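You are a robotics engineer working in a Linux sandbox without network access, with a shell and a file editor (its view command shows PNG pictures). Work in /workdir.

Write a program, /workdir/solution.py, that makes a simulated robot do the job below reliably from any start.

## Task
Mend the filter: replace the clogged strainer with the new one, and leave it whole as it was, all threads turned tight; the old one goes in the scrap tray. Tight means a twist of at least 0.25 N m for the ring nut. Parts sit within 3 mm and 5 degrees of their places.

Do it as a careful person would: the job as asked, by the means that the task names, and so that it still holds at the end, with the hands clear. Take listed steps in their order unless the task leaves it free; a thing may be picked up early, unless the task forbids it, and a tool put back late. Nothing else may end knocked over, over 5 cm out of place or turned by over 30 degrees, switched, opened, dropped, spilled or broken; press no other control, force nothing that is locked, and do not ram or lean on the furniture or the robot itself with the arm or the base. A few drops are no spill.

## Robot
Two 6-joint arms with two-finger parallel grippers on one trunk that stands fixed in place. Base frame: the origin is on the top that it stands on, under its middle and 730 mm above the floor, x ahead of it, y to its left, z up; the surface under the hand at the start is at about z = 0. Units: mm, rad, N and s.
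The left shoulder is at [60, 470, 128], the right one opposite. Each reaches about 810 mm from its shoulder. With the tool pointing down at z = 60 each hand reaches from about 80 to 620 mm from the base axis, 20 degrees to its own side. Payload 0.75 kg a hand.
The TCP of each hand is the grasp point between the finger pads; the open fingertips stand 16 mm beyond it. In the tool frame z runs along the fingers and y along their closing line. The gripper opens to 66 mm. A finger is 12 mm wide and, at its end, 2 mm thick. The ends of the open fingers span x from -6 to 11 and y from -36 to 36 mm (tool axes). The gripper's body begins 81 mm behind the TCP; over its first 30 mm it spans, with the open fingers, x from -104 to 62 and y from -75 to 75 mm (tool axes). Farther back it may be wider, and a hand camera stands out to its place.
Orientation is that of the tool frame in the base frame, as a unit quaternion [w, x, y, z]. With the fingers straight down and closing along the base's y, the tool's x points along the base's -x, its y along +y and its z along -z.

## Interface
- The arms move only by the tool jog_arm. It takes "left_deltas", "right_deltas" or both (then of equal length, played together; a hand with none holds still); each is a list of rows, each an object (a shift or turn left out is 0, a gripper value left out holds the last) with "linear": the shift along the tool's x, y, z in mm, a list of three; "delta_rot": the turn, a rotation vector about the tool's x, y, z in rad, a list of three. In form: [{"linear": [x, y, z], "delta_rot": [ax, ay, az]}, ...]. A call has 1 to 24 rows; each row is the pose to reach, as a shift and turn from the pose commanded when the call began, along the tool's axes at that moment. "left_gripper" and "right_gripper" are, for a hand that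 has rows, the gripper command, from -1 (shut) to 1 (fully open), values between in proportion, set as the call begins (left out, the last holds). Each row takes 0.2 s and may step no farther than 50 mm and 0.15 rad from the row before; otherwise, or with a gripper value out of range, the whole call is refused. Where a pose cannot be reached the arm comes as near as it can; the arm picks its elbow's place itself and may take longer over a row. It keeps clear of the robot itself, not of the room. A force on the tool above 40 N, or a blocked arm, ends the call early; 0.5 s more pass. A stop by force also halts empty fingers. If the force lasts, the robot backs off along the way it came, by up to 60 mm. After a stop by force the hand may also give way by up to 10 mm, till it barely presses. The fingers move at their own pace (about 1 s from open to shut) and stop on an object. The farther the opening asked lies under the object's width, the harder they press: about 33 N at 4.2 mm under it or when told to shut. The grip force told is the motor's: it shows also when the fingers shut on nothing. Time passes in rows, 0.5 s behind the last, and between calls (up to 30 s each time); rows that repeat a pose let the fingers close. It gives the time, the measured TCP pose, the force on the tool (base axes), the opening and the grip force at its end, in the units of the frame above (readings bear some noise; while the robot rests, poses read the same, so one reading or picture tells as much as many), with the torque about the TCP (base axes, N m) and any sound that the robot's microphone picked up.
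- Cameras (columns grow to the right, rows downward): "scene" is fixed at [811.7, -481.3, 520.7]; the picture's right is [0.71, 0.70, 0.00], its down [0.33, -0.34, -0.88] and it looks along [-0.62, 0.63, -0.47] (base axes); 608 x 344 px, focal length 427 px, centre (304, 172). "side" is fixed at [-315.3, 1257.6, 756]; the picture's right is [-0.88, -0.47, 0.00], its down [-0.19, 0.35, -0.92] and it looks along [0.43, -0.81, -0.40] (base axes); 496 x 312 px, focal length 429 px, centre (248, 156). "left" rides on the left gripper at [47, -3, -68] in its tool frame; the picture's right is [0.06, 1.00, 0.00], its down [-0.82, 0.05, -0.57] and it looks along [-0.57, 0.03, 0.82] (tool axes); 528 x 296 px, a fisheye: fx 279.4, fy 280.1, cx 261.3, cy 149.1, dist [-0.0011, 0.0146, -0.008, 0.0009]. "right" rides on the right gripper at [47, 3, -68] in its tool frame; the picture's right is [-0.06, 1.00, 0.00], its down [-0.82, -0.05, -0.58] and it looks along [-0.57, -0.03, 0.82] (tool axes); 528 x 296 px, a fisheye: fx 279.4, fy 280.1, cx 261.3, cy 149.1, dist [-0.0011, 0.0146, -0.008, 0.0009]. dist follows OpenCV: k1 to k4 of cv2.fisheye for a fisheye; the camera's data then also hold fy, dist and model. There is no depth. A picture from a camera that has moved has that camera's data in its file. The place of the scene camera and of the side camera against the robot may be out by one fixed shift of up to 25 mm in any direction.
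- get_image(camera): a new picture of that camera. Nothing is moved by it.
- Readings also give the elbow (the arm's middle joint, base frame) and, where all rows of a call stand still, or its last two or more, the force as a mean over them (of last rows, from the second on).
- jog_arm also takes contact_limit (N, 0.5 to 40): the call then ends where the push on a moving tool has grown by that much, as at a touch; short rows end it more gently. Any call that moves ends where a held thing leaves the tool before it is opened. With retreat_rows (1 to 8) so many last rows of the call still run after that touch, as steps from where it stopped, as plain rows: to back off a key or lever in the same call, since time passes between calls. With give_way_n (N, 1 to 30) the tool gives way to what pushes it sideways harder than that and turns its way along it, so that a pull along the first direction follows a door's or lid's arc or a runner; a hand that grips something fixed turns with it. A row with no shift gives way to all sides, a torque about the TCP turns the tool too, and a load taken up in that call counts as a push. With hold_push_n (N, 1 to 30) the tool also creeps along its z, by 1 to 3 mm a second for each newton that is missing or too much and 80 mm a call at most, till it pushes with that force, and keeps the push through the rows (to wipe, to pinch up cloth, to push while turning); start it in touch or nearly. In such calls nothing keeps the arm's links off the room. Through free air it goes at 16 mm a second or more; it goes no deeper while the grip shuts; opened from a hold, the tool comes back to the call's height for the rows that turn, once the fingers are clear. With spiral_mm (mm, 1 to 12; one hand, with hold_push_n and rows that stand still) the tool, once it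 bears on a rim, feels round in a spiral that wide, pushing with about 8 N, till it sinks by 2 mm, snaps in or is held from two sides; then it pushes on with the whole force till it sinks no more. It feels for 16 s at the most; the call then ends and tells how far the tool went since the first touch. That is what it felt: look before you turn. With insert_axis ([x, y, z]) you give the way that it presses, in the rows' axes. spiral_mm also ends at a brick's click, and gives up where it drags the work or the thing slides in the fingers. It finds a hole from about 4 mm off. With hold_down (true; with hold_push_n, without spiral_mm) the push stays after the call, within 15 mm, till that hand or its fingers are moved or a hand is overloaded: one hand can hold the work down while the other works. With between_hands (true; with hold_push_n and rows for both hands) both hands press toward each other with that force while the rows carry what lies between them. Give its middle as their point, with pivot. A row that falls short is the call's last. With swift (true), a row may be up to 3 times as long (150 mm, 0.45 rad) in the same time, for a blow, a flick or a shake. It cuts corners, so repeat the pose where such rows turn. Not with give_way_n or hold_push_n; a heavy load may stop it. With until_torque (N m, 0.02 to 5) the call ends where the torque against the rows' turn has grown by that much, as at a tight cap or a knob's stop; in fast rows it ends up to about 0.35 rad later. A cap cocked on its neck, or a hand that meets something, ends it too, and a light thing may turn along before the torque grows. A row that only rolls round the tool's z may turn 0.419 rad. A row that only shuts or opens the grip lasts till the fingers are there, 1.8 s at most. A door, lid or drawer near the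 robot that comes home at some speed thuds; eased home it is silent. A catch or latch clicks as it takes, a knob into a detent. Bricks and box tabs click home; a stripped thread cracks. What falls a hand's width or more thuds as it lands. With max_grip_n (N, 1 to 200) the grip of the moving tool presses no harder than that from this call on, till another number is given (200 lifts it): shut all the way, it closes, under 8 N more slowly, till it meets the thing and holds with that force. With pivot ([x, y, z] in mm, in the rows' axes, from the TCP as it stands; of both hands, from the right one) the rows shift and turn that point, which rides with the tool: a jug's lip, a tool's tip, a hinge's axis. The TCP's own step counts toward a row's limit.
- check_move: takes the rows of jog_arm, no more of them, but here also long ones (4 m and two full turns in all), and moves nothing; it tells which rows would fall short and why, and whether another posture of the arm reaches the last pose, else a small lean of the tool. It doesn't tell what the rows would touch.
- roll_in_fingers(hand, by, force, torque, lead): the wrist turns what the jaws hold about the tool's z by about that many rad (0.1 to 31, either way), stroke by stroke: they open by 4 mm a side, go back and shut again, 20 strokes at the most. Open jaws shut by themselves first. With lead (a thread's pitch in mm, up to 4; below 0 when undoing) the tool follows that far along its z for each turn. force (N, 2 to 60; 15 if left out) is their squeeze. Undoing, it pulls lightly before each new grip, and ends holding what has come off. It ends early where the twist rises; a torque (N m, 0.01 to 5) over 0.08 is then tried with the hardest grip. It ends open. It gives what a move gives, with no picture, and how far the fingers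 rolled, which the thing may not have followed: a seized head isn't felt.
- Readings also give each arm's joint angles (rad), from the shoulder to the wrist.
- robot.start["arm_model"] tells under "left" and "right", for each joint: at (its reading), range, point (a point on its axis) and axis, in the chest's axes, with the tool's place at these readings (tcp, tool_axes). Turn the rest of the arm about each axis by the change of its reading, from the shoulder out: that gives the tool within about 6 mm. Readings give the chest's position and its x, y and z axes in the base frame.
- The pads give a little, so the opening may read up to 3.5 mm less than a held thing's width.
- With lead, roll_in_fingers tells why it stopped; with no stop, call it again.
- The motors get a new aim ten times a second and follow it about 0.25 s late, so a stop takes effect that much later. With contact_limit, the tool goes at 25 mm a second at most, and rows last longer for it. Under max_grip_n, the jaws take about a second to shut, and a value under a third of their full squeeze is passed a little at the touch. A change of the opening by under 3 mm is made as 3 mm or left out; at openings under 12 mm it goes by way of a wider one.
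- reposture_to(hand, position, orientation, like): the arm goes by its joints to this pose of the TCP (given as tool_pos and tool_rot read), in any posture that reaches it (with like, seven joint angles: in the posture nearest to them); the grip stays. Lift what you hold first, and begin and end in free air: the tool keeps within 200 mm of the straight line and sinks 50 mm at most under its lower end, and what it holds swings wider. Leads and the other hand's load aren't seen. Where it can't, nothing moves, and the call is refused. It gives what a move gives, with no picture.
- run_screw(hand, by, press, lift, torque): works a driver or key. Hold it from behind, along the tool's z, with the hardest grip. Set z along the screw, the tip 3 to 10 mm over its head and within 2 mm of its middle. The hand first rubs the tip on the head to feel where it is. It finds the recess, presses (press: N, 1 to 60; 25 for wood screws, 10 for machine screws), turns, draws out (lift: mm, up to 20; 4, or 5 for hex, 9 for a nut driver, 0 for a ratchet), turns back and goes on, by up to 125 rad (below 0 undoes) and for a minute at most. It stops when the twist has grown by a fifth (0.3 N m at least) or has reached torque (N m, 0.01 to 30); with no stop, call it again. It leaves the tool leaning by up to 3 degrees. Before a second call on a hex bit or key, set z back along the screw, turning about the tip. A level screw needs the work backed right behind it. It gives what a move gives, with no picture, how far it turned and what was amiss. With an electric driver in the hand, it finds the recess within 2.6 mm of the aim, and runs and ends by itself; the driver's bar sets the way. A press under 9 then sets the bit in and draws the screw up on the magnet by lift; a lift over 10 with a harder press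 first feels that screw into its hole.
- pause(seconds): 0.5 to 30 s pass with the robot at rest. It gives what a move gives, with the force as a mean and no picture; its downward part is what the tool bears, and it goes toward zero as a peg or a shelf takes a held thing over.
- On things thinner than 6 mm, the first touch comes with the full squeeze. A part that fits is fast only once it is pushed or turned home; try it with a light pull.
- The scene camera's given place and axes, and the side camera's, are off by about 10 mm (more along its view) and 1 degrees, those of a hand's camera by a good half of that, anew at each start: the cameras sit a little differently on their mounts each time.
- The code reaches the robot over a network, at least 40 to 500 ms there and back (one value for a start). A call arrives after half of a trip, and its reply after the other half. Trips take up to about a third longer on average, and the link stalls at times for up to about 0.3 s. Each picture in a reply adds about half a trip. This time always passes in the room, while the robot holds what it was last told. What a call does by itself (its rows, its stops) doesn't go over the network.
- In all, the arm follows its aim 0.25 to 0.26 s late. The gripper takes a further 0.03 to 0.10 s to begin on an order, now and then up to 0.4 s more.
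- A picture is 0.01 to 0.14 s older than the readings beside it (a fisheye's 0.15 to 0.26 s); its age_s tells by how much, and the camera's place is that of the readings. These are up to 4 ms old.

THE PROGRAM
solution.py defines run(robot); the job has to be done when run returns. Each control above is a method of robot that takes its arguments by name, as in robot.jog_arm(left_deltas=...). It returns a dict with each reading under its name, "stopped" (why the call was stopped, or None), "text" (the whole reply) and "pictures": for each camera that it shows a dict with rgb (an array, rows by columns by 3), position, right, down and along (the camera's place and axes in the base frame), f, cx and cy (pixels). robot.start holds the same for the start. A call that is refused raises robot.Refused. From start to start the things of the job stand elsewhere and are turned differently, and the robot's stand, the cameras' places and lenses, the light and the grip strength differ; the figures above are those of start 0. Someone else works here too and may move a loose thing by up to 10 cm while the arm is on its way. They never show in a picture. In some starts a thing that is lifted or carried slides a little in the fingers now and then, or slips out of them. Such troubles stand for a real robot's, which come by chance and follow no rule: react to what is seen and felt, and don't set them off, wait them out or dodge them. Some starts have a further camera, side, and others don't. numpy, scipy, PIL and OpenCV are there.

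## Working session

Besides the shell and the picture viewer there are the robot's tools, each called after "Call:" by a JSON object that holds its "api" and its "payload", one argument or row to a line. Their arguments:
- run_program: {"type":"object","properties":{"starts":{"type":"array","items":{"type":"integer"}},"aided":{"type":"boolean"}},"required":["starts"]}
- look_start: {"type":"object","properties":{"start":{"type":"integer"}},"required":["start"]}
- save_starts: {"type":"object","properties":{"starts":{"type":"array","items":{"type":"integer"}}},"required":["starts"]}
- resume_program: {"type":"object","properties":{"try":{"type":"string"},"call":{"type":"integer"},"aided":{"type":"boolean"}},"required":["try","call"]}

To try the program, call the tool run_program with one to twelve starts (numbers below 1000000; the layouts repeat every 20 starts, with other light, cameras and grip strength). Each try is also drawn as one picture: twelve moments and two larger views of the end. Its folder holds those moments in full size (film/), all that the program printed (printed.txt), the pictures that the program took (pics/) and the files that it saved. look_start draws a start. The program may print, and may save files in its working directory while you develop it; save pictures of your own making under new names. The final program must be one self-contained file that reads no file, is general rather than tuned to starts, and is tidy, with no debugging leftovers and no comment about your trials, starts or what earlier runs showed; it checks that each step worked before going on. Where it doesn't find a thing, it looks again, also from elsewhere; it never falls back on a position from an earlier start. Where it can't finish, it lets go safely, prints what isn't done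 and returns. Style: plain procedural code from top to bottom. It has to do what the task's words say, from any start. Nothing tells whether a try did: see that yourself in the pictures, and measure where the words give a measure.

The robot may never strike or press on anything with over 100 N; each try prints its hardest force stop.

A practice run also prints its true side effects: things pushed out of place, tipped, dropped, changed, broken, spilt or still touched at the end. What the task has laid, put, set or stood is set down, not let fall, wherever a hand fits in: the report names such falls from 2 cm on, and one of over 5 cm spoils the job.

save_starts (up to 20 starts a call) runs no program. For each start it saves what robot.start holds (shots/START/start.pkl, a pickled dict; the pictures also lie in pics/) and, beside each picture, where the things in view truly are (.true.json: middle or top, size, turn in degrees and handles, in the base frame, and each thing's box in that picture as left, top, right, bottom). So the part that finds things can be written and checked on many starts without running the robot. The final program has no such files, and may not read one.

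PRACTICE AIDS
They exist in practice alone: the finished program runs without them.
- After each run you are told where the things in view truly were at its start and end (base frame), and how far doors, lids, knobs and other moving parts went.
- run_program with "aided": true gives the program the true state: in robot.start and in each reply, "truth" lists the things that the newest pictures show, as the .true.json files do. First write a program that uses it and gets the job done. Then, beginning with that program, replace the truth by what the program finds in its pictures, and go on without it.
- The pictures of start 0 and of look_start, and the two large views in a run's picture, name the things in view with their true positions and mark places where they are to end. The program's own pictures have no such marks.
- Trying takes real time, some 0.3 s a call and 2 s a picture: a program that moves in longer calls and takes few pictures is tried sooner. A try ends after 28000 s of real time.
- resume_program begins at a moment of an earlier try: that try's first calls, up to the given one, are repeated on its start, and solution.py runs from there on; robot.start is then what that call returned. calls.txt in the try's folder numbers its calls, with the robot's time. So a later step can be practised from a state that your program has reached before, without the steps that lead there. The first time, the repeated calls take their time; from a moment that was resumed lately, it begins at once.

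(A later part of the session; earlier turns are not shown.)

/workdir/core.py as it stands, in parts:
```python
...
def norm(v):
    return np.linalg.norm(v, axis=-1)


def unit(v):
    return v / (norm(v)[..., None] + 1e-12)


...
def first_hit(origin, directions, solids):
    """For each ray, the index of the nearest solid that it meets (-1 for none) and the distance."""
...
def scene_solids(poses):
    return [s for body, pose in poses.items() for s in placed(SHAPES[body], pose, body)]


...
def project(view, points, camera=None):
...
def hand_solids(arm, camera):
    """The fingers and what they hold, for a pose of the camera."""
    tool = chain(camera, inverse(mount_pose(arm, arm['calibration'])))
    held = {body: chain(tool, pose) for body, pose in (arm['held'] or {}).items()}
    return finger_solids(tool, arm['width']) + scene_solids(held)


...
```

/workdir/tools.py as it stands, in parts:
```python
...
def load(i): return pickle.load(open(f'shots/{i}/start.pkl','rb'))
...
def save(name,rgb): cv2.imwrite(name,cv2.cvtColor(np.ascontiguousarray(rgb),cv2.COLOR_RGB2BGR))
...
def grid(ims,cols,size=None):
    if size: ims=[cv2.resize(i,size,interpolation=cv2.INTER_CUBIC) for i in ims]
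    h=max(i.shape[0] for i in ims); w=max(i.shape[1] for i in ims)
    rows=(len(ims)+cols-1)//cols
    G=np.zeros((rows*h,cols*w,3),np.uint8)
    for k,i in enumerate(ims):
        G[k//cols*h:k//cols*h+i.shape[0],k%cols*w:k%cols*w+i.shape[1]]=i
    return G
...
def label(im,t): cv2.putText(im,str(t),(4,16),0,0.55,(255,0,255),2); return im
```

```bash
cd /workdir; cat > show.py <<'EOF'
import sys,pickle,numpy as np,cv2
from core import *
import tools
def overlay(e,z=1.0,bodies=None,extra=None):
    v=e['view']; arm=e['arm']; im=cv2.resize((255*(v['rgb']/255.)**.8).astype(np.uint8),None,fx=z,fy=z,interpolation=cv2.INTER_CUBIC)
    job=dict(e['job'],**(extra or {}))
    S=scene_solids(job)+hand_solids(arm,v['camera'])
    for s in S:
        if s['stuff'] in('table','paper','finger') or (bodies is not None and s['body'] not in bodies): continue
        front=s['faces'][:,:3]@v['camera'][0]+s['faces'][:,3]>0
        for a,b,_,_ in s['edges'][front[s['edges'][:,2]]!=front[s['edges'][:,3]]]:
            A,B=s['corners'][a],s['corners'][b]; n=max(1,int(norm(A-B)/2)); P=A+(B-A)*((np.arange(n)+.5)/n)[:,None]
            _,d=first_hit(v['camera'][0],unit(P-v['camera'][0]),S); P=P[d>norm(P-v['camera'][0])-1]
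            for u in project(v,P):
                u=np.round(u*z+(z-1)/2).astype(int)
                if 0<=u[0]<im.shape[1] and 0<=u[1]<im.shape[0]: im[u[1],u[0]]=(0,255,0)
    return im
if __name__=='__main__':
    L=pickle.load(open(f'runs/{sys.argv[1]}/log.pkl','rb'))['views']; ks=eval(sys.argv[2]); z=float(sys.argv[3]) if len(sys.argv)>3 else 1.2
    bodies=eval(sys.argv[4]) if len(sys.argv)>4 else None
    tools.save('v/a.png',tools.grid([tools.label(overlay(L[k],z,bodies),k) for k in ks],int(1920/528/z)))
EOF
python3 show.py 005_start0 "[3,4,5,6,7,9]" 1.0; python3 -c "
import pickle
for i,(k,kw,r) in enumerate(pickle.load(open('runs/005_start0/log.pkl','rb'))['calls']):
    if k=='jog_arm' and 12<i<50: print(i+1,r['left_tool_pos'],r['left_wrist_force'],r['left_moment'])
"; ls runs/005_start0/pics | grep scene
```

```text
14 [340.1, 71.3, 120.3] [-6.5, 8.5, -0.5] [0.15, 0.2, 0.05]
15 [340.0, 71.5, 120.3] [-3.6, 4.7, -1.3] [-0.3, -0.09, 0.01]
17 [356.6, 48.7, 108.3] [-9.3, 12.7, -3.2] [-0.32, -0.12, 0.03]
18 [357.3, 47.3, 110.9] [-9.2, 13.5, -3.5] [-0.33, -0.15, 0.01]
19 [357.5, 47.2, 109.2] [-4.4, 5.9, 1.4] [0.19, 0.24, -0.03]
20 [357.9, 47.2, 109.0] [3.2, -4.0, 1.4] [0.19, 0.29, 0.0]
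21 [355.8, 48.3, 109.3] [1.5, -2.1, -2.7] [-0.19, -0.25, 0.04]
22 [357.9, 46.6, 108.4] [-0.5, -0.5, -3.3] [-0.09, -0.15, -0.04]
23 [358.4, 46.2, 108.5] [-3.8, 4.2, -2.2] [-0.31, -0.1, 0.05]
25 [375.2, 23.6, 109.7] [-11.4, 15.7, -4.3] [-0.26, -0.18, -0.02]
26 [375.1, 22.8, 111.2] [9.8, -14.1, 3.0] [0.32, 0.14, 0.0]
27 [374.8, 23.4, 107.6] [10.5, -13.7, 1.5] [0.25, 0.03, 0.01]
28 [374.8, 23.4, 108.1] [10.5, -15.1, -0.3] [0.03, -0.06, -0.02]
29 [373.6, 23.9, 110.9] [11.0, -17.8, 1.1] [0.22, 0.06, -0.02]
30 [377.7, 21.7, 112.4] [-7.4, 11.5, -2.0] [-0.2, -0.03, 0.04]
31 [377.6, 22.5, 111.7] [0.5, -1.7, -0.6] [-0.33, -0.11, 0.0]
33 [373.9, 25.9, 85.0] [4.2, -4.5, 3.4] [0.31, 0.14, -0.08]
34 [373.1, 24.5, 89.3] [-10.9, 15.7, -3.1] [-0.21, -0.25, -0.03]
35 [375.1, 21.6, 88.2] [5.7, -7.9, 3.5] [0.29, 0.12, -0.03]
36 [374.1, 24.6, 89.6] [10.9, -14.4, -2.2] [-0.36, -0.09, 0.03]
37 [374.1, 24.7, 90.1] [2.3, -2.8, -3.6] [-0.05, -0.11, -0.05]
38 [374.8, 23.6, 86.1] [3.7, -5.3, 3.4] [0.32, 0.12, 0.0]
39 [374.7, 23.6, 86.1] [1.7, -2.0, -2.8] [-0.16, -0.24, -0.03]
41 [374.8, 23.4, 78.9] [4.7, -5.1, 7.9] [0.13, 0.22, 0.0]
42 [375.0, 23.0, 78.9] [-11.1, 14.1, 1.1] [-0.45, -0.18, 0.0]
43 [375.1, 22.8, 78.8] [4.0, -5.6, 10.8] [-0.01, 0.05, -0.07]
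44 [375.7, 22.0, 78.9] [8.0, -11.9, 14.1] [0.42, 0.41, -0.11]
45 [375.2, 23.3, 78.7] [-8.6, 12.2, 7.0] [-0.45, -0.15, -0.01]
46 [375.3, 23.2, 78.7] [6.7, -8.9, 16.1] [0.11, 0.07, -0.05]
47 [375.2, 23.3, 78.8] [0.6, -1.6, 2.3] [-0.13, -0.03, 0.02]
50 [372.0, 21.8, 78.9] [9.0, -12.2, 9.7] [0.28, 0.22, -0.15]
000_scene.json
000_scene.png
058_scene.json
058_scene.png
```

View /workdir/v/a.png

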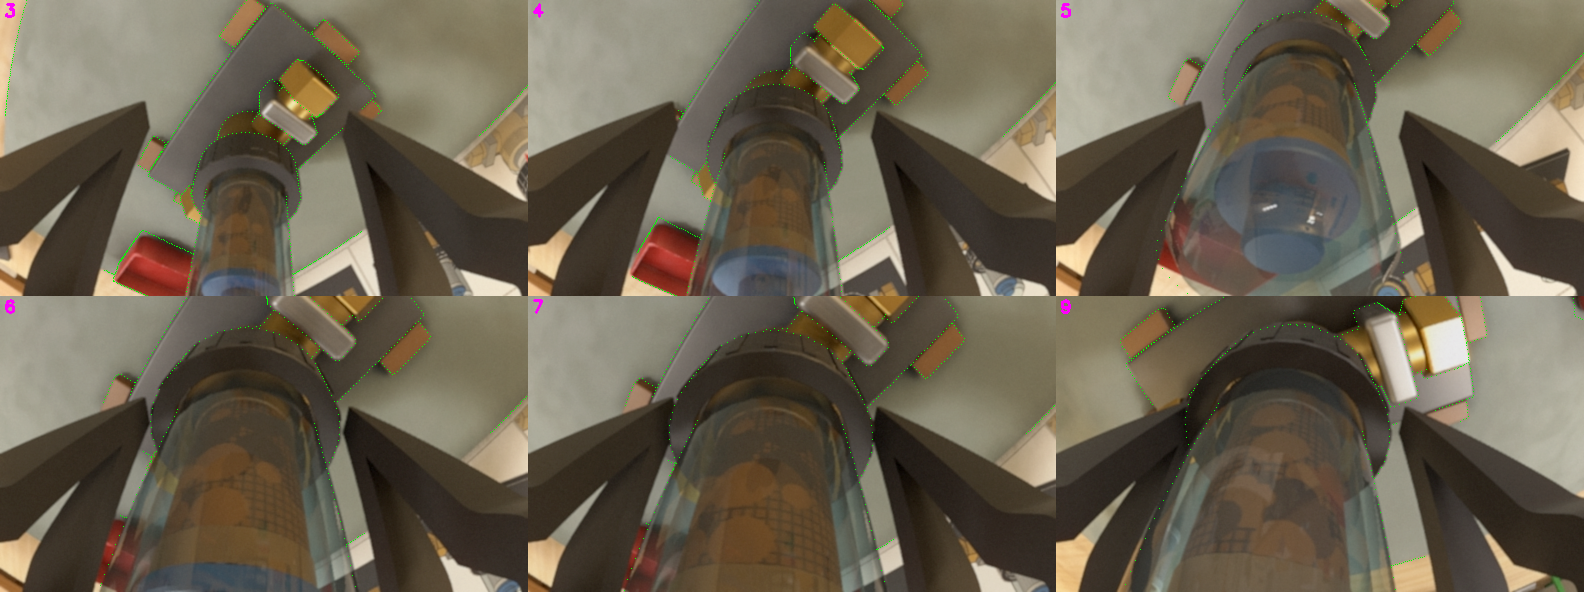

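```bash
cd /workdir && ls -la . src runs && cat build.sh && cat src/a_geom.py src/b_model.py
```

```text
.:
total 39568
drwxr-xr-x  9 agent agent     4096 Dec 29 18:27 .
drwxr-xr-x 22 root  root      4096 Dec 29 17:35 ..
drwxr-xr-x  2 agent agent     4096 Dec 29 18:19 __pycache__
-rw-r--r--  1 agent agent     1307 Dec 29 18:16 base.py
-rw-r--r--  1 agent agent     3214 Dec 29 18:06 boot.py
-rwxr-xr-x  1 agent agent      200 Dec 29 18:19 build.sh
-rw-r--r--  1 agent agent    26819 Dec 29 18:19 core.py
-rw-r--r--  1 agent agent 40338452 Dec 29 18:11 fit.pkl
-rw-r--r--  1 agent agent     4201 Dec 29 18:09 fitfinger.py
-rw-r--r--  1 agent agent     2835 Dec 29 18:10 fitmodel.py
-rw-r--r--  1 agent agent     8065 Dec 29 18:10 model.py
drwxr-xr-x  2 agent agent     4096 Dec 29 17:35 pics
drwxr-xr-x  7 agent agent     4096 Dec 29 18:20 runs
drwxr-xr-x 22 agent agent     4096 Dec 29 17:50 shots
-rw-r--r--  1 agent agent     1348 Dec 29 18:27 show.py
-rw-r--r--  1 agent agent    30826 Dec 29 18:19 solution.py
drwxr-xr-x  2 agent agent     4096 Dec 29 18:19 src
drwxr-xr-x  3 agent agent     4096 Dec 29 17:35 start0
-rw-r--r--  1 agent agent     1153 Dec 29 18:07 t1.py
-rw-r--r--  1 agent agent     1990 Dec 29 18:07 t2.py
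-rw-r--r--  1 agent agent      668 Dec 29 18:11 t3.py
-rw-r--r--  1 agent agent     1604 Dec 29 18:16 t4.py
-rw-r--r--  1 agent agent      499 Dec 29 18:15 t5.py
-rw-r--r--  1 agent agent      954 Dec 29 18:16 t6.py
-rw-r--r--  1 agent agent      822 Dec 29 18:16 t7.py
-rw-r--r--  1 agent agent     2510 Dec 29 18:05 tools.py
drwxr-xr-x  2 agent agent     4096 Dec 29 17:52 v
-rw-r--r--  1 agent agent     1724 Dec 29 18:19 x1.py

runs:
total 28
drwxr-xr-x 7 agent agent 4096 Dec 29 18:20 .
drwxr-xr-x 9 agent agent 4096 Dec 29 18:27 ..
drwxr-xr-x 4 agent agent 4096 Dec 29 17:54 002_start0
drwxr-xr-x 4 agent agent 4096 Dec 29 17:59 003_start0
drwxr-xr-x 4 agent agent 4096 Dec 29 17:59 003_start4
drwxr-xr-x 4 agent agent 4096 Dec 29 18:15 004_start1
drwxr-xr-x 4 agent agent 4096 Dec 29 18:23 005_start0

src:
total 44
drwxr-xr-x 2 agent agent  4096 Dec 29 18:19 .
drwxr-xr-x 9 agent agent  4096 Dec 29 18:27 ..
-rw-r--r-- 1 agent agent  3746 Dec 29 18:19 a_geom.py
-rw-r--r-- 1 agent agent  2865 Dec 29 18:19 b_model.py
-rw-r--r-- 1 agent agent 10068 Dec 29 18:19 c_vision.py
-rw-r--r-- 1 agent agent 10140 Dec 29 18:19 d_arm.py
-rw-r--r-- 1 agent agent  2283 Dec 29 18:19 dev.py
#!/bin/bash
cd /workdir
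if [ -n "$1" ]; then cat src/[a-z]_*.py src/dev.py "$1" > solution.py; else cat src/[a-z]_*.py > solution.py; fi
cat src/[a-z]_*.py > core.py
python3 -m py_compile solution.py
"""Replace the clogged strainer of the water filter.

All work is planned in the job frame: its origin is on the table under the filter's axis, x points to the
leaflet, y along the pipe.  The arms' readings are off by millimetres and degrees, so each arm is calibrated
on the way by matching a model of the job to the pictures of its hand camera.  Units: mm, rad, N, s.
"""
import cv2
import numpy as np
from scipy.ndimage import map_coordinates
from scipy.spatial import ConvexHull
from scipy.spatial.transform import Rotation


class Trouble(Exception):
    """A step did not work."""


# ---------------------------------------------------------------- poses: pairs of position and rotation

UP = np.array([0., 0., 1.])
LEVEL = np.eye(3)


def turn(vector):
    return Rotation.from_rotvec(vector).as_matrix()


def turn_y(a):
    return np.array([[np.cos(a), 0, np.sin(a)], [0, 1, 0], [-np.sin(a), 0, np.cos(a)]])


def turn_z(a):
    return np.array([[np.cos(a), -np.sin(a), 0], [np.sin(a), np.cos(a), 0], [0, 0, 1]])


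def rotvec(rot):
    return Rotation.from_matrix(rot).as_rotvec()


def norm(v):
    return np.linalg.norm(v, axis=-1)


def unit(v):
    return v / (norm(v)[..., None] + 1e-12)


def chain(a, b):
    return a[0] + a[1] @ b[0], a[1] @ b[1]


def inverse(a):
    return -a[1].T @ a[0], a[1].T


def nudged(pose, twist):
    return pose[0] + twist[:3], turn(twist[3:]) @ pose[1]


def difference(a, b):
    """The twist that nudges pose b to pose a."""
    return np.r_[a[0] - b[0], rotvec(a[1] @ b[1].T)]


def upright(x, y, z):
    return np.array([x, y, z], float), LEVEL


def raised(pose, dz):
    return pose[0] + dz * UP, pose[1]


def hand_rot(heading, lean=0.):
    """Fingers down and leaning towards the heading, closing level; the camera is on the side behind."""
    return turn_z(heading) @ turn_y(np.pi - lean)


# ---------------------------------------------------------------- convex solids

def solid(corners, stuff):
    corners = np.asarray(corners, float)
    hull = ConvexHull(corners)
    faces = hull.equations
    edges = [(tri[k - 1], tri[k - 2], i, j)
             for i, (tri, near) in enumerate(zip(hull.simplices, hull.neighbors))
             for k, j in enumerate(near) if j > i and faces[i, :3] @ faces[j, :3] < .99999]
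    return dict(corners=corners, faces=faces, edges=np.array(edges), stuff=stuff,
                planes=np.unique(faces.round(5), axis=0))


def box(xs, ys, zs):
    return np.array([(x, y, z) for x in xs for y in ys for z in zs], float)


def drum(*profile, sides=40):
    """Corners of a body of revolution about z, from its (radius, height) pairs."""
    a = np.arange(sides) * 2 * np.pi / sides
    return np.concatenate([np.c_[r * np.cos(a), r * np.sin(a), np.full(sides, z)] for r, z in profile])


def placed(solids, pose, body):
    def moved(planes):
        normals = planes[:, :3] @ pose[1].T
        return np.c_[normals, planes[:, 3] - normals @ pose[0]]
    return [dict(s, corners=s['corners'] @ pose[1].T + pose[0], faces=moved(s['faces']),
                 planes=moved(s['planes']), body=body) for s in solids]


def first_hit(origin, directions, solids):
    """For each ray, the index of the nearest solid that it meets (-1 for none) and the distance."""
    depth, index = np.full(len(directions), np.inf), np.full(len(directions), -1)
    for i, s in enumerate(solids):
        slope = directions @ s['planes'][:, :3].T
        t = -(s['planes'][:, :3] @ origin + s['planes'][:, 3]) / np.where(abs(slope) < 1e-12, 1e-12, slope)
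        near = np.where(slope < 0, t, -np.inf).max(1)
        hit = (near < np.where(slope >= 0, t, np.inf).min(1)) & (near > 0) & (near < depth)
        depth[hit], index[hit] = near[hit], i
    return index, depth


# ---------------------------------------------------------------- the things of the job

BOARD_Z = 12.
SIDES = (-1, 1)
SHAPES = {
    'board': [solid(box((-1500, 1500), (-1500, 1500), (-20, 0)), 'table'),
              solid(box((-200, 160), (-310, 310), (0, BOARD_Z)), 'board')]
    + [solid(box((x * 45.9, x * 57.4), (y * 46.2, y * 75.4), (BOARD_Z, 19)), 'chock') for x in SIDES for y in SIDES]
    + [solid(box((-14.7, 14.7), (y * 81.25, y * 92.45), (BOARD_Z, 19)), 'chock') for y in SIDES],
    'leaflet': [solid([(x, y, z) for y in (-230, 230) for x, z in ((155, 0), (365, 0), (365, 270), (290, 270))], 'paper')],
    'head': [solid(box((-45.1, 45.1), (-80.1, 80.1), (BOARD_Z, 19.2)), 'plate'),
             solid(drum((11.9, -52), (11.9, 52), sides=24)[:, [0, 2, 1]] + 35.9 * UP, 'brass'),
             solid(drum((22, 19.2), (22, 57)), 'brass')]
    + [solid(drum((17.06, y * 50.9), (17.06, y * 65.9), sides=6)[:, [0, 2, 1]] + 35.9 * UP, 'brass') for y in SIDES]
    + [solid(box((-16.4, 16.4), (y * 32.6, y * 43.7), (19.2, 49.9)), 'steel') for y in SIDES],
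    'tray': [solid(box((-60, 60), (-50, 50), (0, 28)), 'tray')],
    'nut': [solid(drum((29, 0), (29, 21)), 'nut')],
    'bowl': [solid(drum((21.5, 0), (21.5, 84)), 'glass')],
    'cap': [solid(drum((16, 8), (16, 12)), 'cap')],
    'old': [solid(drum((15, 0), (15, 55)), 'dirt')],
    'new': [solid(drum((15, 0), (15, 55)), 'mesh')],
}
SEATS = {'nut': 57., 'bowl': 67., 'cap': 120., 'old': 73., 'new': 73.}

# Brightness, redness and yellowness of each stuff in a picture scaled to the board's colour, and their spread.
COLOURS = dict(table=(1.5, .23, .15), board=(1, 0, 0), plate=(.55, .04, -.03), chock=(.8, .3, .16),
               brass=(.7, .26, .36), steel=(.7, .05, -.04), nut=(.3, .04, 0), tray=(.5, .7, .03))
COLOUR_SPREAD = np.array([.22, .05, .09])

# One finger in the tool frame, from its pad outwards: the edges that its camera sees, and what it hides.
FINGER_EDGES = np.array([[(9.07, -.05, 16), (-.86, -.05, 16)], [(15.69, 16.71, -18), (9.07, 1.53, 16)],
                         [(-.86, -.05, 16), (-23.39, 6.25, -45)]])
FINGER = [[(10, -.6, 16.6), (-1.5, -.6, 16.6), (10, 2.5, 16.6), (20, 1, -27), (20, 24, -27), (-32, 7, -65),
           (-32, 30, -65), (18, 7, -65), (18, 30, -65)], box((9, 30), (3, 27), (-56, -31))]
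FINGERS = {side: [solid(np.array(part) * (1, side, 1), 'finger') for part in FINGER] for side in SIDES}
MOUNTS = {'left': (np.array([46.96, -2.81, -68.14]), turn([-.4898, -.4611, 1.4592])),
          'right': (np.array([46.81, 2.87, -69.12]), turn([-.4683, -.4981, 1.5749]))}


def finger_solids(tool, width):
    return [s for side in SIDES
            for s in placed(FINGERS[side], chain(tool, upright(0, side * width / 2, 0)), 'fingers')]


def scene_solids(poses):
    return [s for body, pose in poses.items() for s in placed(SHAPES[body], pose, body)]
```

```bash
cd /workdir && cat src/c_vision.py src/d_arm.py
```

```text
# ---------------------------------------------------------------- matching outlines to a hand camera's picture

def project(view, points, camera=None):
    position, axes = camera or view['camera']
    c = (points - position) @ axes
    radius = np.hypot(c[..., 0], c[..., 1]) + 1e-9
    angle = np.arctan2(radius, c[..., 2])
    scale = angle * np.polyval([*view['dist'][::-1], 1], angle ** 2) / radius
    return c[..., :2] * scale[..., None] * (view['f'], view['fy']) + (view['cx'], view['cy'])


def rays(view, pixels):
    xy = (np.asarray(pixels, float) - (view['cx'], view['cy'])) / (view['f'], view['fy'])
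    angle = norm(xy)
    for _ in range(5):
        angle = norm(xy) / np.polyval([*view['dist'][::-1], 1], angle ** 2)
    return np.concatenate([unit(xy) * np.sin(angle)[..., None], np.cos(angle)[..., None]], -1) @ view['camera'][1].T


def in_picture(view, pixels, margin=4):
    return ((pixels > margin) & (pixels < np.array(view['rgb'].shape[1::-1]) - 1 - margin)).all(-1)


def sample(image, pixels):
    return map_coordinates(image, [pixels[..., 1], pixels[..., 0]], order=1, mode='nearest')


def colour_planes(rgb, white):
    scaled = rgb.astype(np.float32) / np.float32(white)
    return np.stack([scaled.mean(2), scaled[..., 0] - scaled[..., 1], scaled[..., 1] - scaled[..., 2]], -1)


def board_colour(view, solids):
    """The median colour where the board should show, or None if too little of it does."""
    rows, columns = view['rgb'].shape[:2]
    grid = np.stack(np.meshgrid(np.arange(4, columns, 8), np.arange(4, rows, 8)), -1).reshape(-1, 2)
    index, _ = first_hit(view['camera'][0], rays(view, grid), solids)
    grid = grid[np.isin(index, [i for i, s in enumerate(solids) if s['stuff'] == 'board'])]
    return np.median(view['rgb'][grid[:, 1], grid[:, 0]], 0) if len(grid) > 60 else None


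def outline(view, solids, bodies, spacing=3.):
    """Points on the visible outlines of these bodies: place, pixel, outward normal, and colour weights that
    turn the step expected there into 1."""
    eye, found = view['camera'][0], []
    for i, s in enumerate(solids):
        if s['body'] not in bodies or s['stuff'] not in COLOURS or s['stuff'] == 'table':
            continue
        front = s['faces'][:, :3] @ eye + s['faces'][:, 3] > 0
        edges = s['edges'][front[s['edges'][:, 2]] != front[s['edges'][:, 3]]]
        a, b = s['corners'][edges[:, 0]], s['corners'][edges[:, 1]]
        ends = np.r_[0, np.cumsum(norm(unit(a - eye) - unit(b - eye)) * view['f'])]
        at = np.arange(spacing / 2, ends[-1], spacing)
        k = np.searchsorted(ends, at) - 1
        points = a[k] + (b - a)[k] * ((at - ends[k]) / np.diff(ends)[k])[:, None]
        pixels = project(view, points)
        normals = unit(project(view, points + .05 * unit(b - a)[k]) - pixels)[:, ::-1] * (1, -1)
        inward = project(view, points + .002 * (s['corners'].mean(0) - points)) - pixels
        normals *= -np.sign((normals * inward).sum(1))[:, None]
        found.append(np.c_[points, pixels, normals, np.full(len(k), i)][in_picture(view, pixels)])
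    points, pixels, normals, own = np.split(np.concatenate(found), [3, 5, 7], axis=1)
    own = own[:, 0].astype(int)
    (deep, _), (inside, _), (outside, depth), (beyond, _) = (
        first_hit(eye, rays(view, pixels + normals * d), solids) for d in (-2.5, -1, .7, 2.5))
    colours = np.array([COLOURS.get(s['stuff'], (np.nan,) * 3) for s in solids] + [(np.nan,) * 3])
    step = (colours[own] - colours[outside]) / COLOUR_SPREAD
    keep = (deep == own) & (inside == own) & (outside == beyond) & (depth > norm(points - eye) - 2) & (norm(step) > 1.8)
    step = step[keep]
    return points[keep], pixels[keep], normals[keep], step / COLOUR_SPREAD / norm(step)[:, None] ** 2


def contrast(planes, weights, pixels, normals, reach):
    """The weighted colour step across each outline point, for several candidate pixels a point."""
    across = normals[:, None] * reach
    return sum(weights[:, c, None] * (sample(planes[..., c], pixels - across) - sample(planes[..., c], pixels + across))
               for c in range(planes.shape[2]))


def find_edges(planes, weights, pixels, normals, reach):
    """The pixel of the best step along each normal, and its weight (0 where there is none)."""
    offsets = np.arange(-reach, reach + .01, .5)
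    along = normals[:, ::-1] * (1, -1)
    steps = sum(contrast(planes, weights, (pixels + along * d)[:, None] + normals[:, None] * offsets[:, None], normals, 1.)
                for d in (-1, 0, 1)) / 3
    k = np.clip((steps * (1 - .3 * (offsets / reach) ** 2)).argmax(1), 1, len(offsets) - 2)
    before, peak, after = (steps[np.arange(len(k)), k + d] for d in (-1, 0, 1))
    shift = offsets[k] + np.clip(.25 * (before - after) / np.minimum(before - 2 * peak + after, -1e-6), -.5, .5)
    clear = (peak > .12) & (peak > np.maximum(before, after) - .01)
    return pixels + normals * shift[:, None], clear * np.minimum(2 * peak, 1)


def align(view, planes, outline_at, pose, prior, covariance, reaches):
    """Nudge a pose until its outline lies on the picture's edges.  outline_at(pose) gives the outline and a
    function from poses to its pixels.  Returns the pose, the information that the picture holds on it, and
    the number and share of the outline points that agree."""
    stiffness = np.linalg.inv(covariance)
    for reach in reaches:
        pixels_at, normals, weights = outline_at(pose)
        if len(normals) < 8:
            return pose, np.zeros((6, 6)), 0, 0.
        edges, strength = find_edges(planes, weights, pixels_at(pose), normals, reach)
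        for _ in range(4):
            miss = ((pixels_at(pose) - edges) * normals).sum(1)
            slope = np.stack([((pixels_at(nudged(pose, d)) - edges) * normals).sum(1) - miss
                              for d in np.eye(6) * 1e-4], 1) / 1e-4
            weighted = slope.T * strength / (1 + (5 * miss / reach) ** 2)
            information = weighted @ slope
            pose = nudged(pose, -np.linalg.solve(information + stiffness,
                                                 weighted @ miss + stiffness @ difference(pose, prior)))
    agree = (abs(miss) < 1.2) & (strength > 0)
    return pose, information, int(agree.sum()), float(agree.mean())


def best_of(planes, pixels, normals, weights, blur):
    """Score candidate placements of an outline (pixels: point, candidate, 2) against the blurred picture."""
    steps = contrast(cv2.GaussianBlur(planes, (0, 0), blur).reshape(planes.shape), weights, pixels, normals, 1.5 * blur)
    return np.clip(steps, -.3, .5).mean(0)


def grid_of(*axes):
    return np.stack(np.meshgrid(*axes), -1).reshape(-1, len(axes))


def match_fingers(view, width, mount, covariance):
    """The camera's pose in the tool frame, from the outline of the empty fingers."""
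    spans = np.r_[np.linspace(.2, .8, 6), np.linspace(0, .92, 24), np.linspace(.05, 1, 24)][:, None]
    edges = FINGER_EDGES[np.repeat([0, 1, 2], [6, 24, 24])] + (0, width / 2, 0)
    points, along = edges[:, 0] + (edges[:, 1] - edges[:, 0]) * spans, unit(edges[:, 1] - edges[:, 0])
    points, along = np.r_[points, points * (1, -1, 1)], np.r_[along, along * (1, -1, 1)]
    grey = cv2.GaussianBlur(view['rgb'].astype(np.float32).mean(2), (0, 0), .7)[..., None] / -80

    def outline_at(pose):
        pixels = project(view, points, pose)
        normals = unit(project(view, points + .05 * along, pose) - pixels)[:, ::-1] * (-1, 1)
        normals *= np.repeat(SIDES[::-1], len(spans))[:, None]
        seen = in_picture(view, pixels)
        return lambda other: project(view, points[seen], other), normals[seen], np.ones((seen.sum(), 1))

    start = mount
    if np.trace(covariance[:3, :3]) > 4:
        pixels_at, normals, weights = outline_at(mount)
        shifts = grid_of(np.arange(-12, 12.1), np.arange(-12, 12.1), np.arange(-20, 20.1, 2)) @ mount[1].T
        pixels = np.stack([pixels_at((mount[0] + shift, mount[1])) for shift in shifts], 1)
        start = mount[0] + shifts[best_of(grey, pixels, normals, weights, 2.).argmax()], mount[1]
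    return align(view, grey, outline_at, start, mount, covariance, (8, 5, 3, 2.5))


def match_camera(view, world, carried, covariance):
    """The camera's pose in the job frame, from the board and the filter head.  carried(camera) gives the
    solids that move with the camera."""
    prior = start = view['camera']

    def outline_at(camera, spacing=3.):
        points, _, normals, weights = outline(dict(view, camera=camera), world + carried(camera), ('board', 'head'), spacing)
        return lambda other: project(view, points, other), normals, weights

    reaches = (5, 3, 2.5)
    if np.sqrt(np.trace(covariance[3:, 3:]) + np.trace(covariance[:3, :3]) / 200 ** 2) > .012:
        pixels_at, normals, weights = outline_at(prior, 5.)
        if len(normals) < 20:
            return prior, np.zeros((6, 6)), 0, 0.
        shifts, trials = grid_of(np.arange(-45, 46, 3.), np.arange(-45, 46, 3.)), []
        for roll in np.arange(-.15, .16, .05):
            rolled = nudged(prior, np.r_[0, 0, 0, prior[1][:, 2] * roll])
            scores = best_of(view['planes'], pixels_at(rolled)[:, None] + shifts, normals, weights, 2.)
            du, dv = shifts[scores.argmax()] / view['f']
            trials.append((scores.max(), nudged(rolled, np.r_[0, 0, 0, prior[1] @ (dv, -du, 0)])))
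        start, reaches = max(trials, key=lambda t: t[0])[1], (12, 9, 6, 4, 3, 2.5)
    return align(view, view['planes'], outline_at, start, prior, covariance, reaches)


def match_body(view, body, prior, covariance, others, start=None, reaches=(8, 5, 3, 2.5)):
    """The pose of one body in a picture whose camera pose is known."""
    def outline_at(pose):
        points, _, normals, weights = outline(view, others + placed(SHAPES[body], pose, body), (body,))
        local = (points - pose[0]) @ pose[1]
        return lambda other: project(view, local @ other[1].T + other[0]), normals, weights
    return align(view, view['planes'], outline_at, start or prior, prior, covariance, reaches)


# ---------------------------------------------------------------- the arms

SHOULDERS = {'left': np.array([60., 470., 128.]), 'right': np.array([60., -470., 128.])}
UPPER_ARM, FOREARM, HAND = 305.94, 300., 199.7
OPEN = 66.
FRICTION_BAND = np.array([.003, .011, .009, .003, .005, .005])

# The calibration of an arm: its joints' offsets, a nudge of its camera's mount, a nudge of its base.
JOINTS, MOUNT, BASE = slice(0, 6), slice(6, 12), slice(12, 18)
CALIBRATION_SPREAD = np.r_[.025, .015, .015, .06, .04, .06, [6.] * 3, [.009] * 3, 15, 15, 3, .007, .007, .03]
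CALIBRATION_DRIFT = np.r_[[0.] * 12, [.2] * 3, [.0005] * 3]


def forward(name, q):
    waist = turn_z(q[0])
    fore = waist @ turn_y(q[1] + q[2])
    rot = fore @ turn_z(q[3]) @ turn_y(q[4]) @ turn_z(q[5])
    return SHOULDERS[name] + (waist @ turn_y(q[1]))[:, 2] * UPPER_ARM + fore[:, 2] * FOREARM + rot[:, 2] * HAND, rot


def backward(name, pose):
    """The joint angles for a tool pose; the elbow's is 0 where the arm is straight."""
    wrist = pose[0] - HAND * pose[1][:, 2] - SHOULDERS[name]
    span = min(norm(wrist), UPPER_ARM + FOREARM - 1e-3)
    waist, slope = np.arctan2(wrist[1], wrist[0]), np.arctan2(norm(wrist[:2]), wrist[2])
    upper = np.arccos((UPPER_ARM ** 2 + span ** 2 - FOREARM ** 2) / (2 * UPPER_ARM * span))
    fore = np.arccos((FOREARM ** 2 + span ** 2 - UPPER_ARM ** 2) / (2 * FOREARM * span))
    hand = (turn_z(waist) @ turn_y(slope + fore)).T @ pose[1]
    return np.r_[waist, slope - upper, upper + fore, Rotation.from_matrix(hand).as_euler('ZYZ')]


def new_arm(robot, name):
    """The state of an arm.  slack is how far each joint's command lies beyond the joint; a joint begins to
    move when its slack leaves the friction band, whose middle and half width are learnt on the way."""
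    arm = dict(robot=robot, name=name, base=upright(0, 0, 0), calibration=np.zeros(18),
               covariance=np.diag(CALIBRATION_SPREAD ** 2), white=None, held=None, slack=np.zeros(6),
               band=np.c_[np.zeros(6), FRICTION_BAND],
               band_covariance=np.eye(2) * (.4 * FRICTION_BAND[:, None, None]) ** 2)
    read(arm, robot.start)
    return arm


def read(arm, reply):
    name = arm['name']
    rot = Rotation.from_quat(np.roll(reply[name + '_tool_rot'], -1)).as_matrix()
    arm.update(q=backward(name, (np.array(reply[name + '_tool_pos']), rot)), width=reply[name + '_width'],
               moment=np.array(reply[name + '_moment']))


def base_pose(arm, calibration):
    """The robot's base frame in the job frame."""
    return chain(nudged(upright(0, 0, 0), calibration[BASE]), arm['base'])


def tool_pose(arm, q=None, calibration=None):
    """Where the tool truly is, in the job frame."""
    calibration = arm['calibration'] if calibration is None else calibration
    return chain(base_pose(arm, calibration), forward(arm['name'], (arm['q'] if q is None else q) + calibration[JOINTS]))


def mount_pose(arm, calibration):
    return nudged(MOUNTS[arm['name']], calibration[MOUNT])


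def camera_pose(arm, calibration):
    return chain(tool_pose(arm, calibration=calibration), mount_pose(arm, calibration))


def joints_for(arm, pose):
    calibration = arm['calibration']
    return backward(arm['name'], chain(inverse(base_pose(arm, calibration)), pose)) - calibration[JOINTS]


def heading_to(arm, point):
    shoulder = chain(base_pose(arm, arm['calibration']), (SHOULDERS[arm['name']], LEVEL))[0]
    return np.arctan2(point[1] - shoulder[1], point[0] - shoulder[0])


def reachable(arm, pose, bend=.3):
    q = joints_for(arm, pose)
    return bend < q[2] < 2.6 and abs(q[3]) < 1.2 and .3 < q[4] < 2.12 and abs(q[5]) < 2.98


def send(arm, commands, opening=None, **options):
    """Run rows, given as joint commands, in one call and keep account of the slack."""
    name, before = arm['name'], arm['q']
    origin = inverse(forward(name, before + arm['slack']))
    steps = [chain(origin, forward(name, command)) for command in commands]
    options[name + '_deltas'] = [dict(linear=shift.tolist(), delta_rot=rotvec(rot).tolist()) for shift, rot in steps]
    if opening is not None:
        options[name + '_gripper'] = float(np.clip(2 * opening / OPEN - 1, -1, 1))
    reply = arm['robot'].jog_arm(**options)
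    read(arm, reply)
    arm['slack'] = commands[-1] - arm['q']
    if reply['stopped']:
        forget_slack(arm)
    return reply['stopped']


def forget_slack(arm):
    arm['slack'] = arm['band'][:, 0].copy()
    arm['band_covariance'][:, 0, 0] += FRICTION_BAND ** 2


def learn_band(arm, moved, ways):
    """A joint that has just moved freely stands at the edge of its friction band."""
    for j in range(6):
        covariance, way = arm['band_covariance'][j], np.array([1, ways[j]])
        covariance += np.diag([(.001 + .005 * min(abs(moved).max(), .5)) ** 2, .0002 ** 2])
        if moved[j] * ways[j] > .002:
            gain = covariance @ way / (way @ covariance @ way + .0015 ** 2)
            arm['band'][j] += gain * (arm['slack'][j] - way @ arm['band'][j])
            covariance -= np.outer(gain, way @ covariance)
    arm['band'][:, 1] = np.clip(arm['band'][:, 1], .4 * FRICTION_BAND, 2 * FRICTION_BAND)


def follow(arm, path, free=True, **options):
    """Take the joints along a path, each commanded past its friction band.  Returns why it stopped, if so."""
    start, slack, ways = arm['q'], arm['slack'].copy(), np.zeros(6)
    anchor, commands = start.copy(), []
    for q in path:
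        going = abs(q - anchor) > .0008
        ways[going], anchor[going] = np.sign(q - anchor)[going], q[going]
        edge = arm['band'][:, 0] + ways * arm['band'][:, 1]
        slack = np.where(going & ((edge - slack) * ways > 0), edge, slack)
        commands.append(q + slack)
    for first in range(0, len(commands), 24):
        stopped = send(arm, commands[first:first + 24], **options)
        if stopped:
            return stopped
    if free:
        learn_band(arm, arm['q'] - start, ways)
    return None


def straight_path(arm, goal, pace):
    """Joint angles on the straight line to a pose, a row each, slow at both ends."""
    here, start, end = tool_pose(arm), arm['q'], joints_for(arm, goal)
    turning = max(norm(rotvec(goal[1] @ here[1].T)), abs(end[5] - start[5]))
    rows = int(np.ceil(1.6 * max(norm(goal[0] - here[0]) / pace, turning / .11, .1)))
    shares = (1 - np.cos(np.pi * np.arange(1, rows + 1) / rows)) / 2
    return [joints_for(arm, (here[0] + s * (goal[0] - here[0]), tool_pose(arm, start + s * (end - start))[1]))
            for s in shares]


def move(arm, goal, pace=25., within=None, **options):
    """Move through free air; with `within`, correct until the tool is that near to the goal."""
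    if not reachable(arm, goal, .2):
        raise Trouble(f"the {arm['name']} hand cannot reach {goal[0].round()}")
    for _ in range(6):
        path = straight_path(arm, goal, pace)
        if follow(arm, path + path[-1:], **options):
            raise Trouble(f"the {arm['name']} hand met something on its way")
        miss = difference(goal, tool_pose(arm))
        if within is None or (norm(miss[:3]) < within and norm(miss[3:]) < .01 * within + .004):
            return


def rest(arm, opening=None, rows=1, **options):
    """Bring each command to the middle of its friction band, so that the arm neither creeps nor pushes."""
    send(arm, [arm['q'] + arm['band'][:, 0]] * rows, opening, **options)


def set_fingers(arm, opening, **options):
    rest(arm, opening, rows=7, **options)
    return arm['width']


# ---------------------------------------------------------------- looking and calibrating

def update_calibration(arm, pose_of, match):
    """One step of a Kalman filter.  pose_of(calibration) predicts a pose; match(pose, covariance) finds it in
    a picture.  Returns the number and share of agreeing outline points."""
    calibration, covariance = arm['calibration'], arm['covariance']
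    predicted = pose_of(calibration)
    slope = np.stack([difference(pose_of(calibration + d), predicted) for d in np.eye(18) * 1e-5], 1) / 1e-5
    spread = slope @ covariance @ slope.T + np.diag([.1] * 3 + [.001] * 3) ** 2
    pose, information, count, share = match(predicted, spread)
    if count >= 40 and share > .55:
        gain = covariance @ slope.T @ np.linalg.inv(spread)
        left = np.linalg.inv(np.linalg.inv(spread) + information)
        arm['calibration'] = calibration + gain @ difference(pose, predicted)
        arm['covariance'] = covariance - gain @ (spread - left) @ gain.T
        return True
    return False


def snap(arm):
    rest(arm)
    picture = arm['robot'].get_image(camera=arm['name'])['pictures'][arm['name']]
    return dict(picture, camera=camera_pose(arm, arm['calibration']))


def calibrate_mount(arm, view):
    found = update_calibration(arm, lambda calibration: mount_pose(arm, calibration),
                               lambda pose, spread: match_fingers(view, arm['width'], pose, spread))
    view['camera'] = camera_pose(arm, arm['calibration'])
    return found


def hand_solids(arm, camera):
    """The fingers and what they hold, for a pose of the camera."""
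    tool = chain(camera, inverse(mount_pose(arm, arm['calibration'])))
    held = {body: chain(tool, pose) for body, pose in (arm['held'] or {}).items()}
    return finger_solids(tool, arm['width']) + scene_solids(held)


def look(arm, job, view=None):
    """Take a picture and correct the arm's calibration by it.  view['placed'] tells whether that worked."""
    view = view or snap(arm)
    world = scene_solids(job)
    white = board_colour(view, world + hand_solids(arm, view['camera']))
    arm['white'] = arm['white'] if white is None else white
    view['planes'] = cv2.GaussianBlur(colour_planes(view['rgb'], arm['white']), (0, 0), .7)
    arm['covariance'] = arm['covariance'] + np.diag(CALIBRATION_DRIFT ** 2)
    view['placed'] = update_calibration(
        arm, lambda calibration: camera_pose(arm, calibration),
        lambda pose, spread: match_camera(view, world, lambda camera: hand_solids(arm, camera), spread))
    view['camera'] = camera_pose(arm, arm['calibration'])
    return view
```

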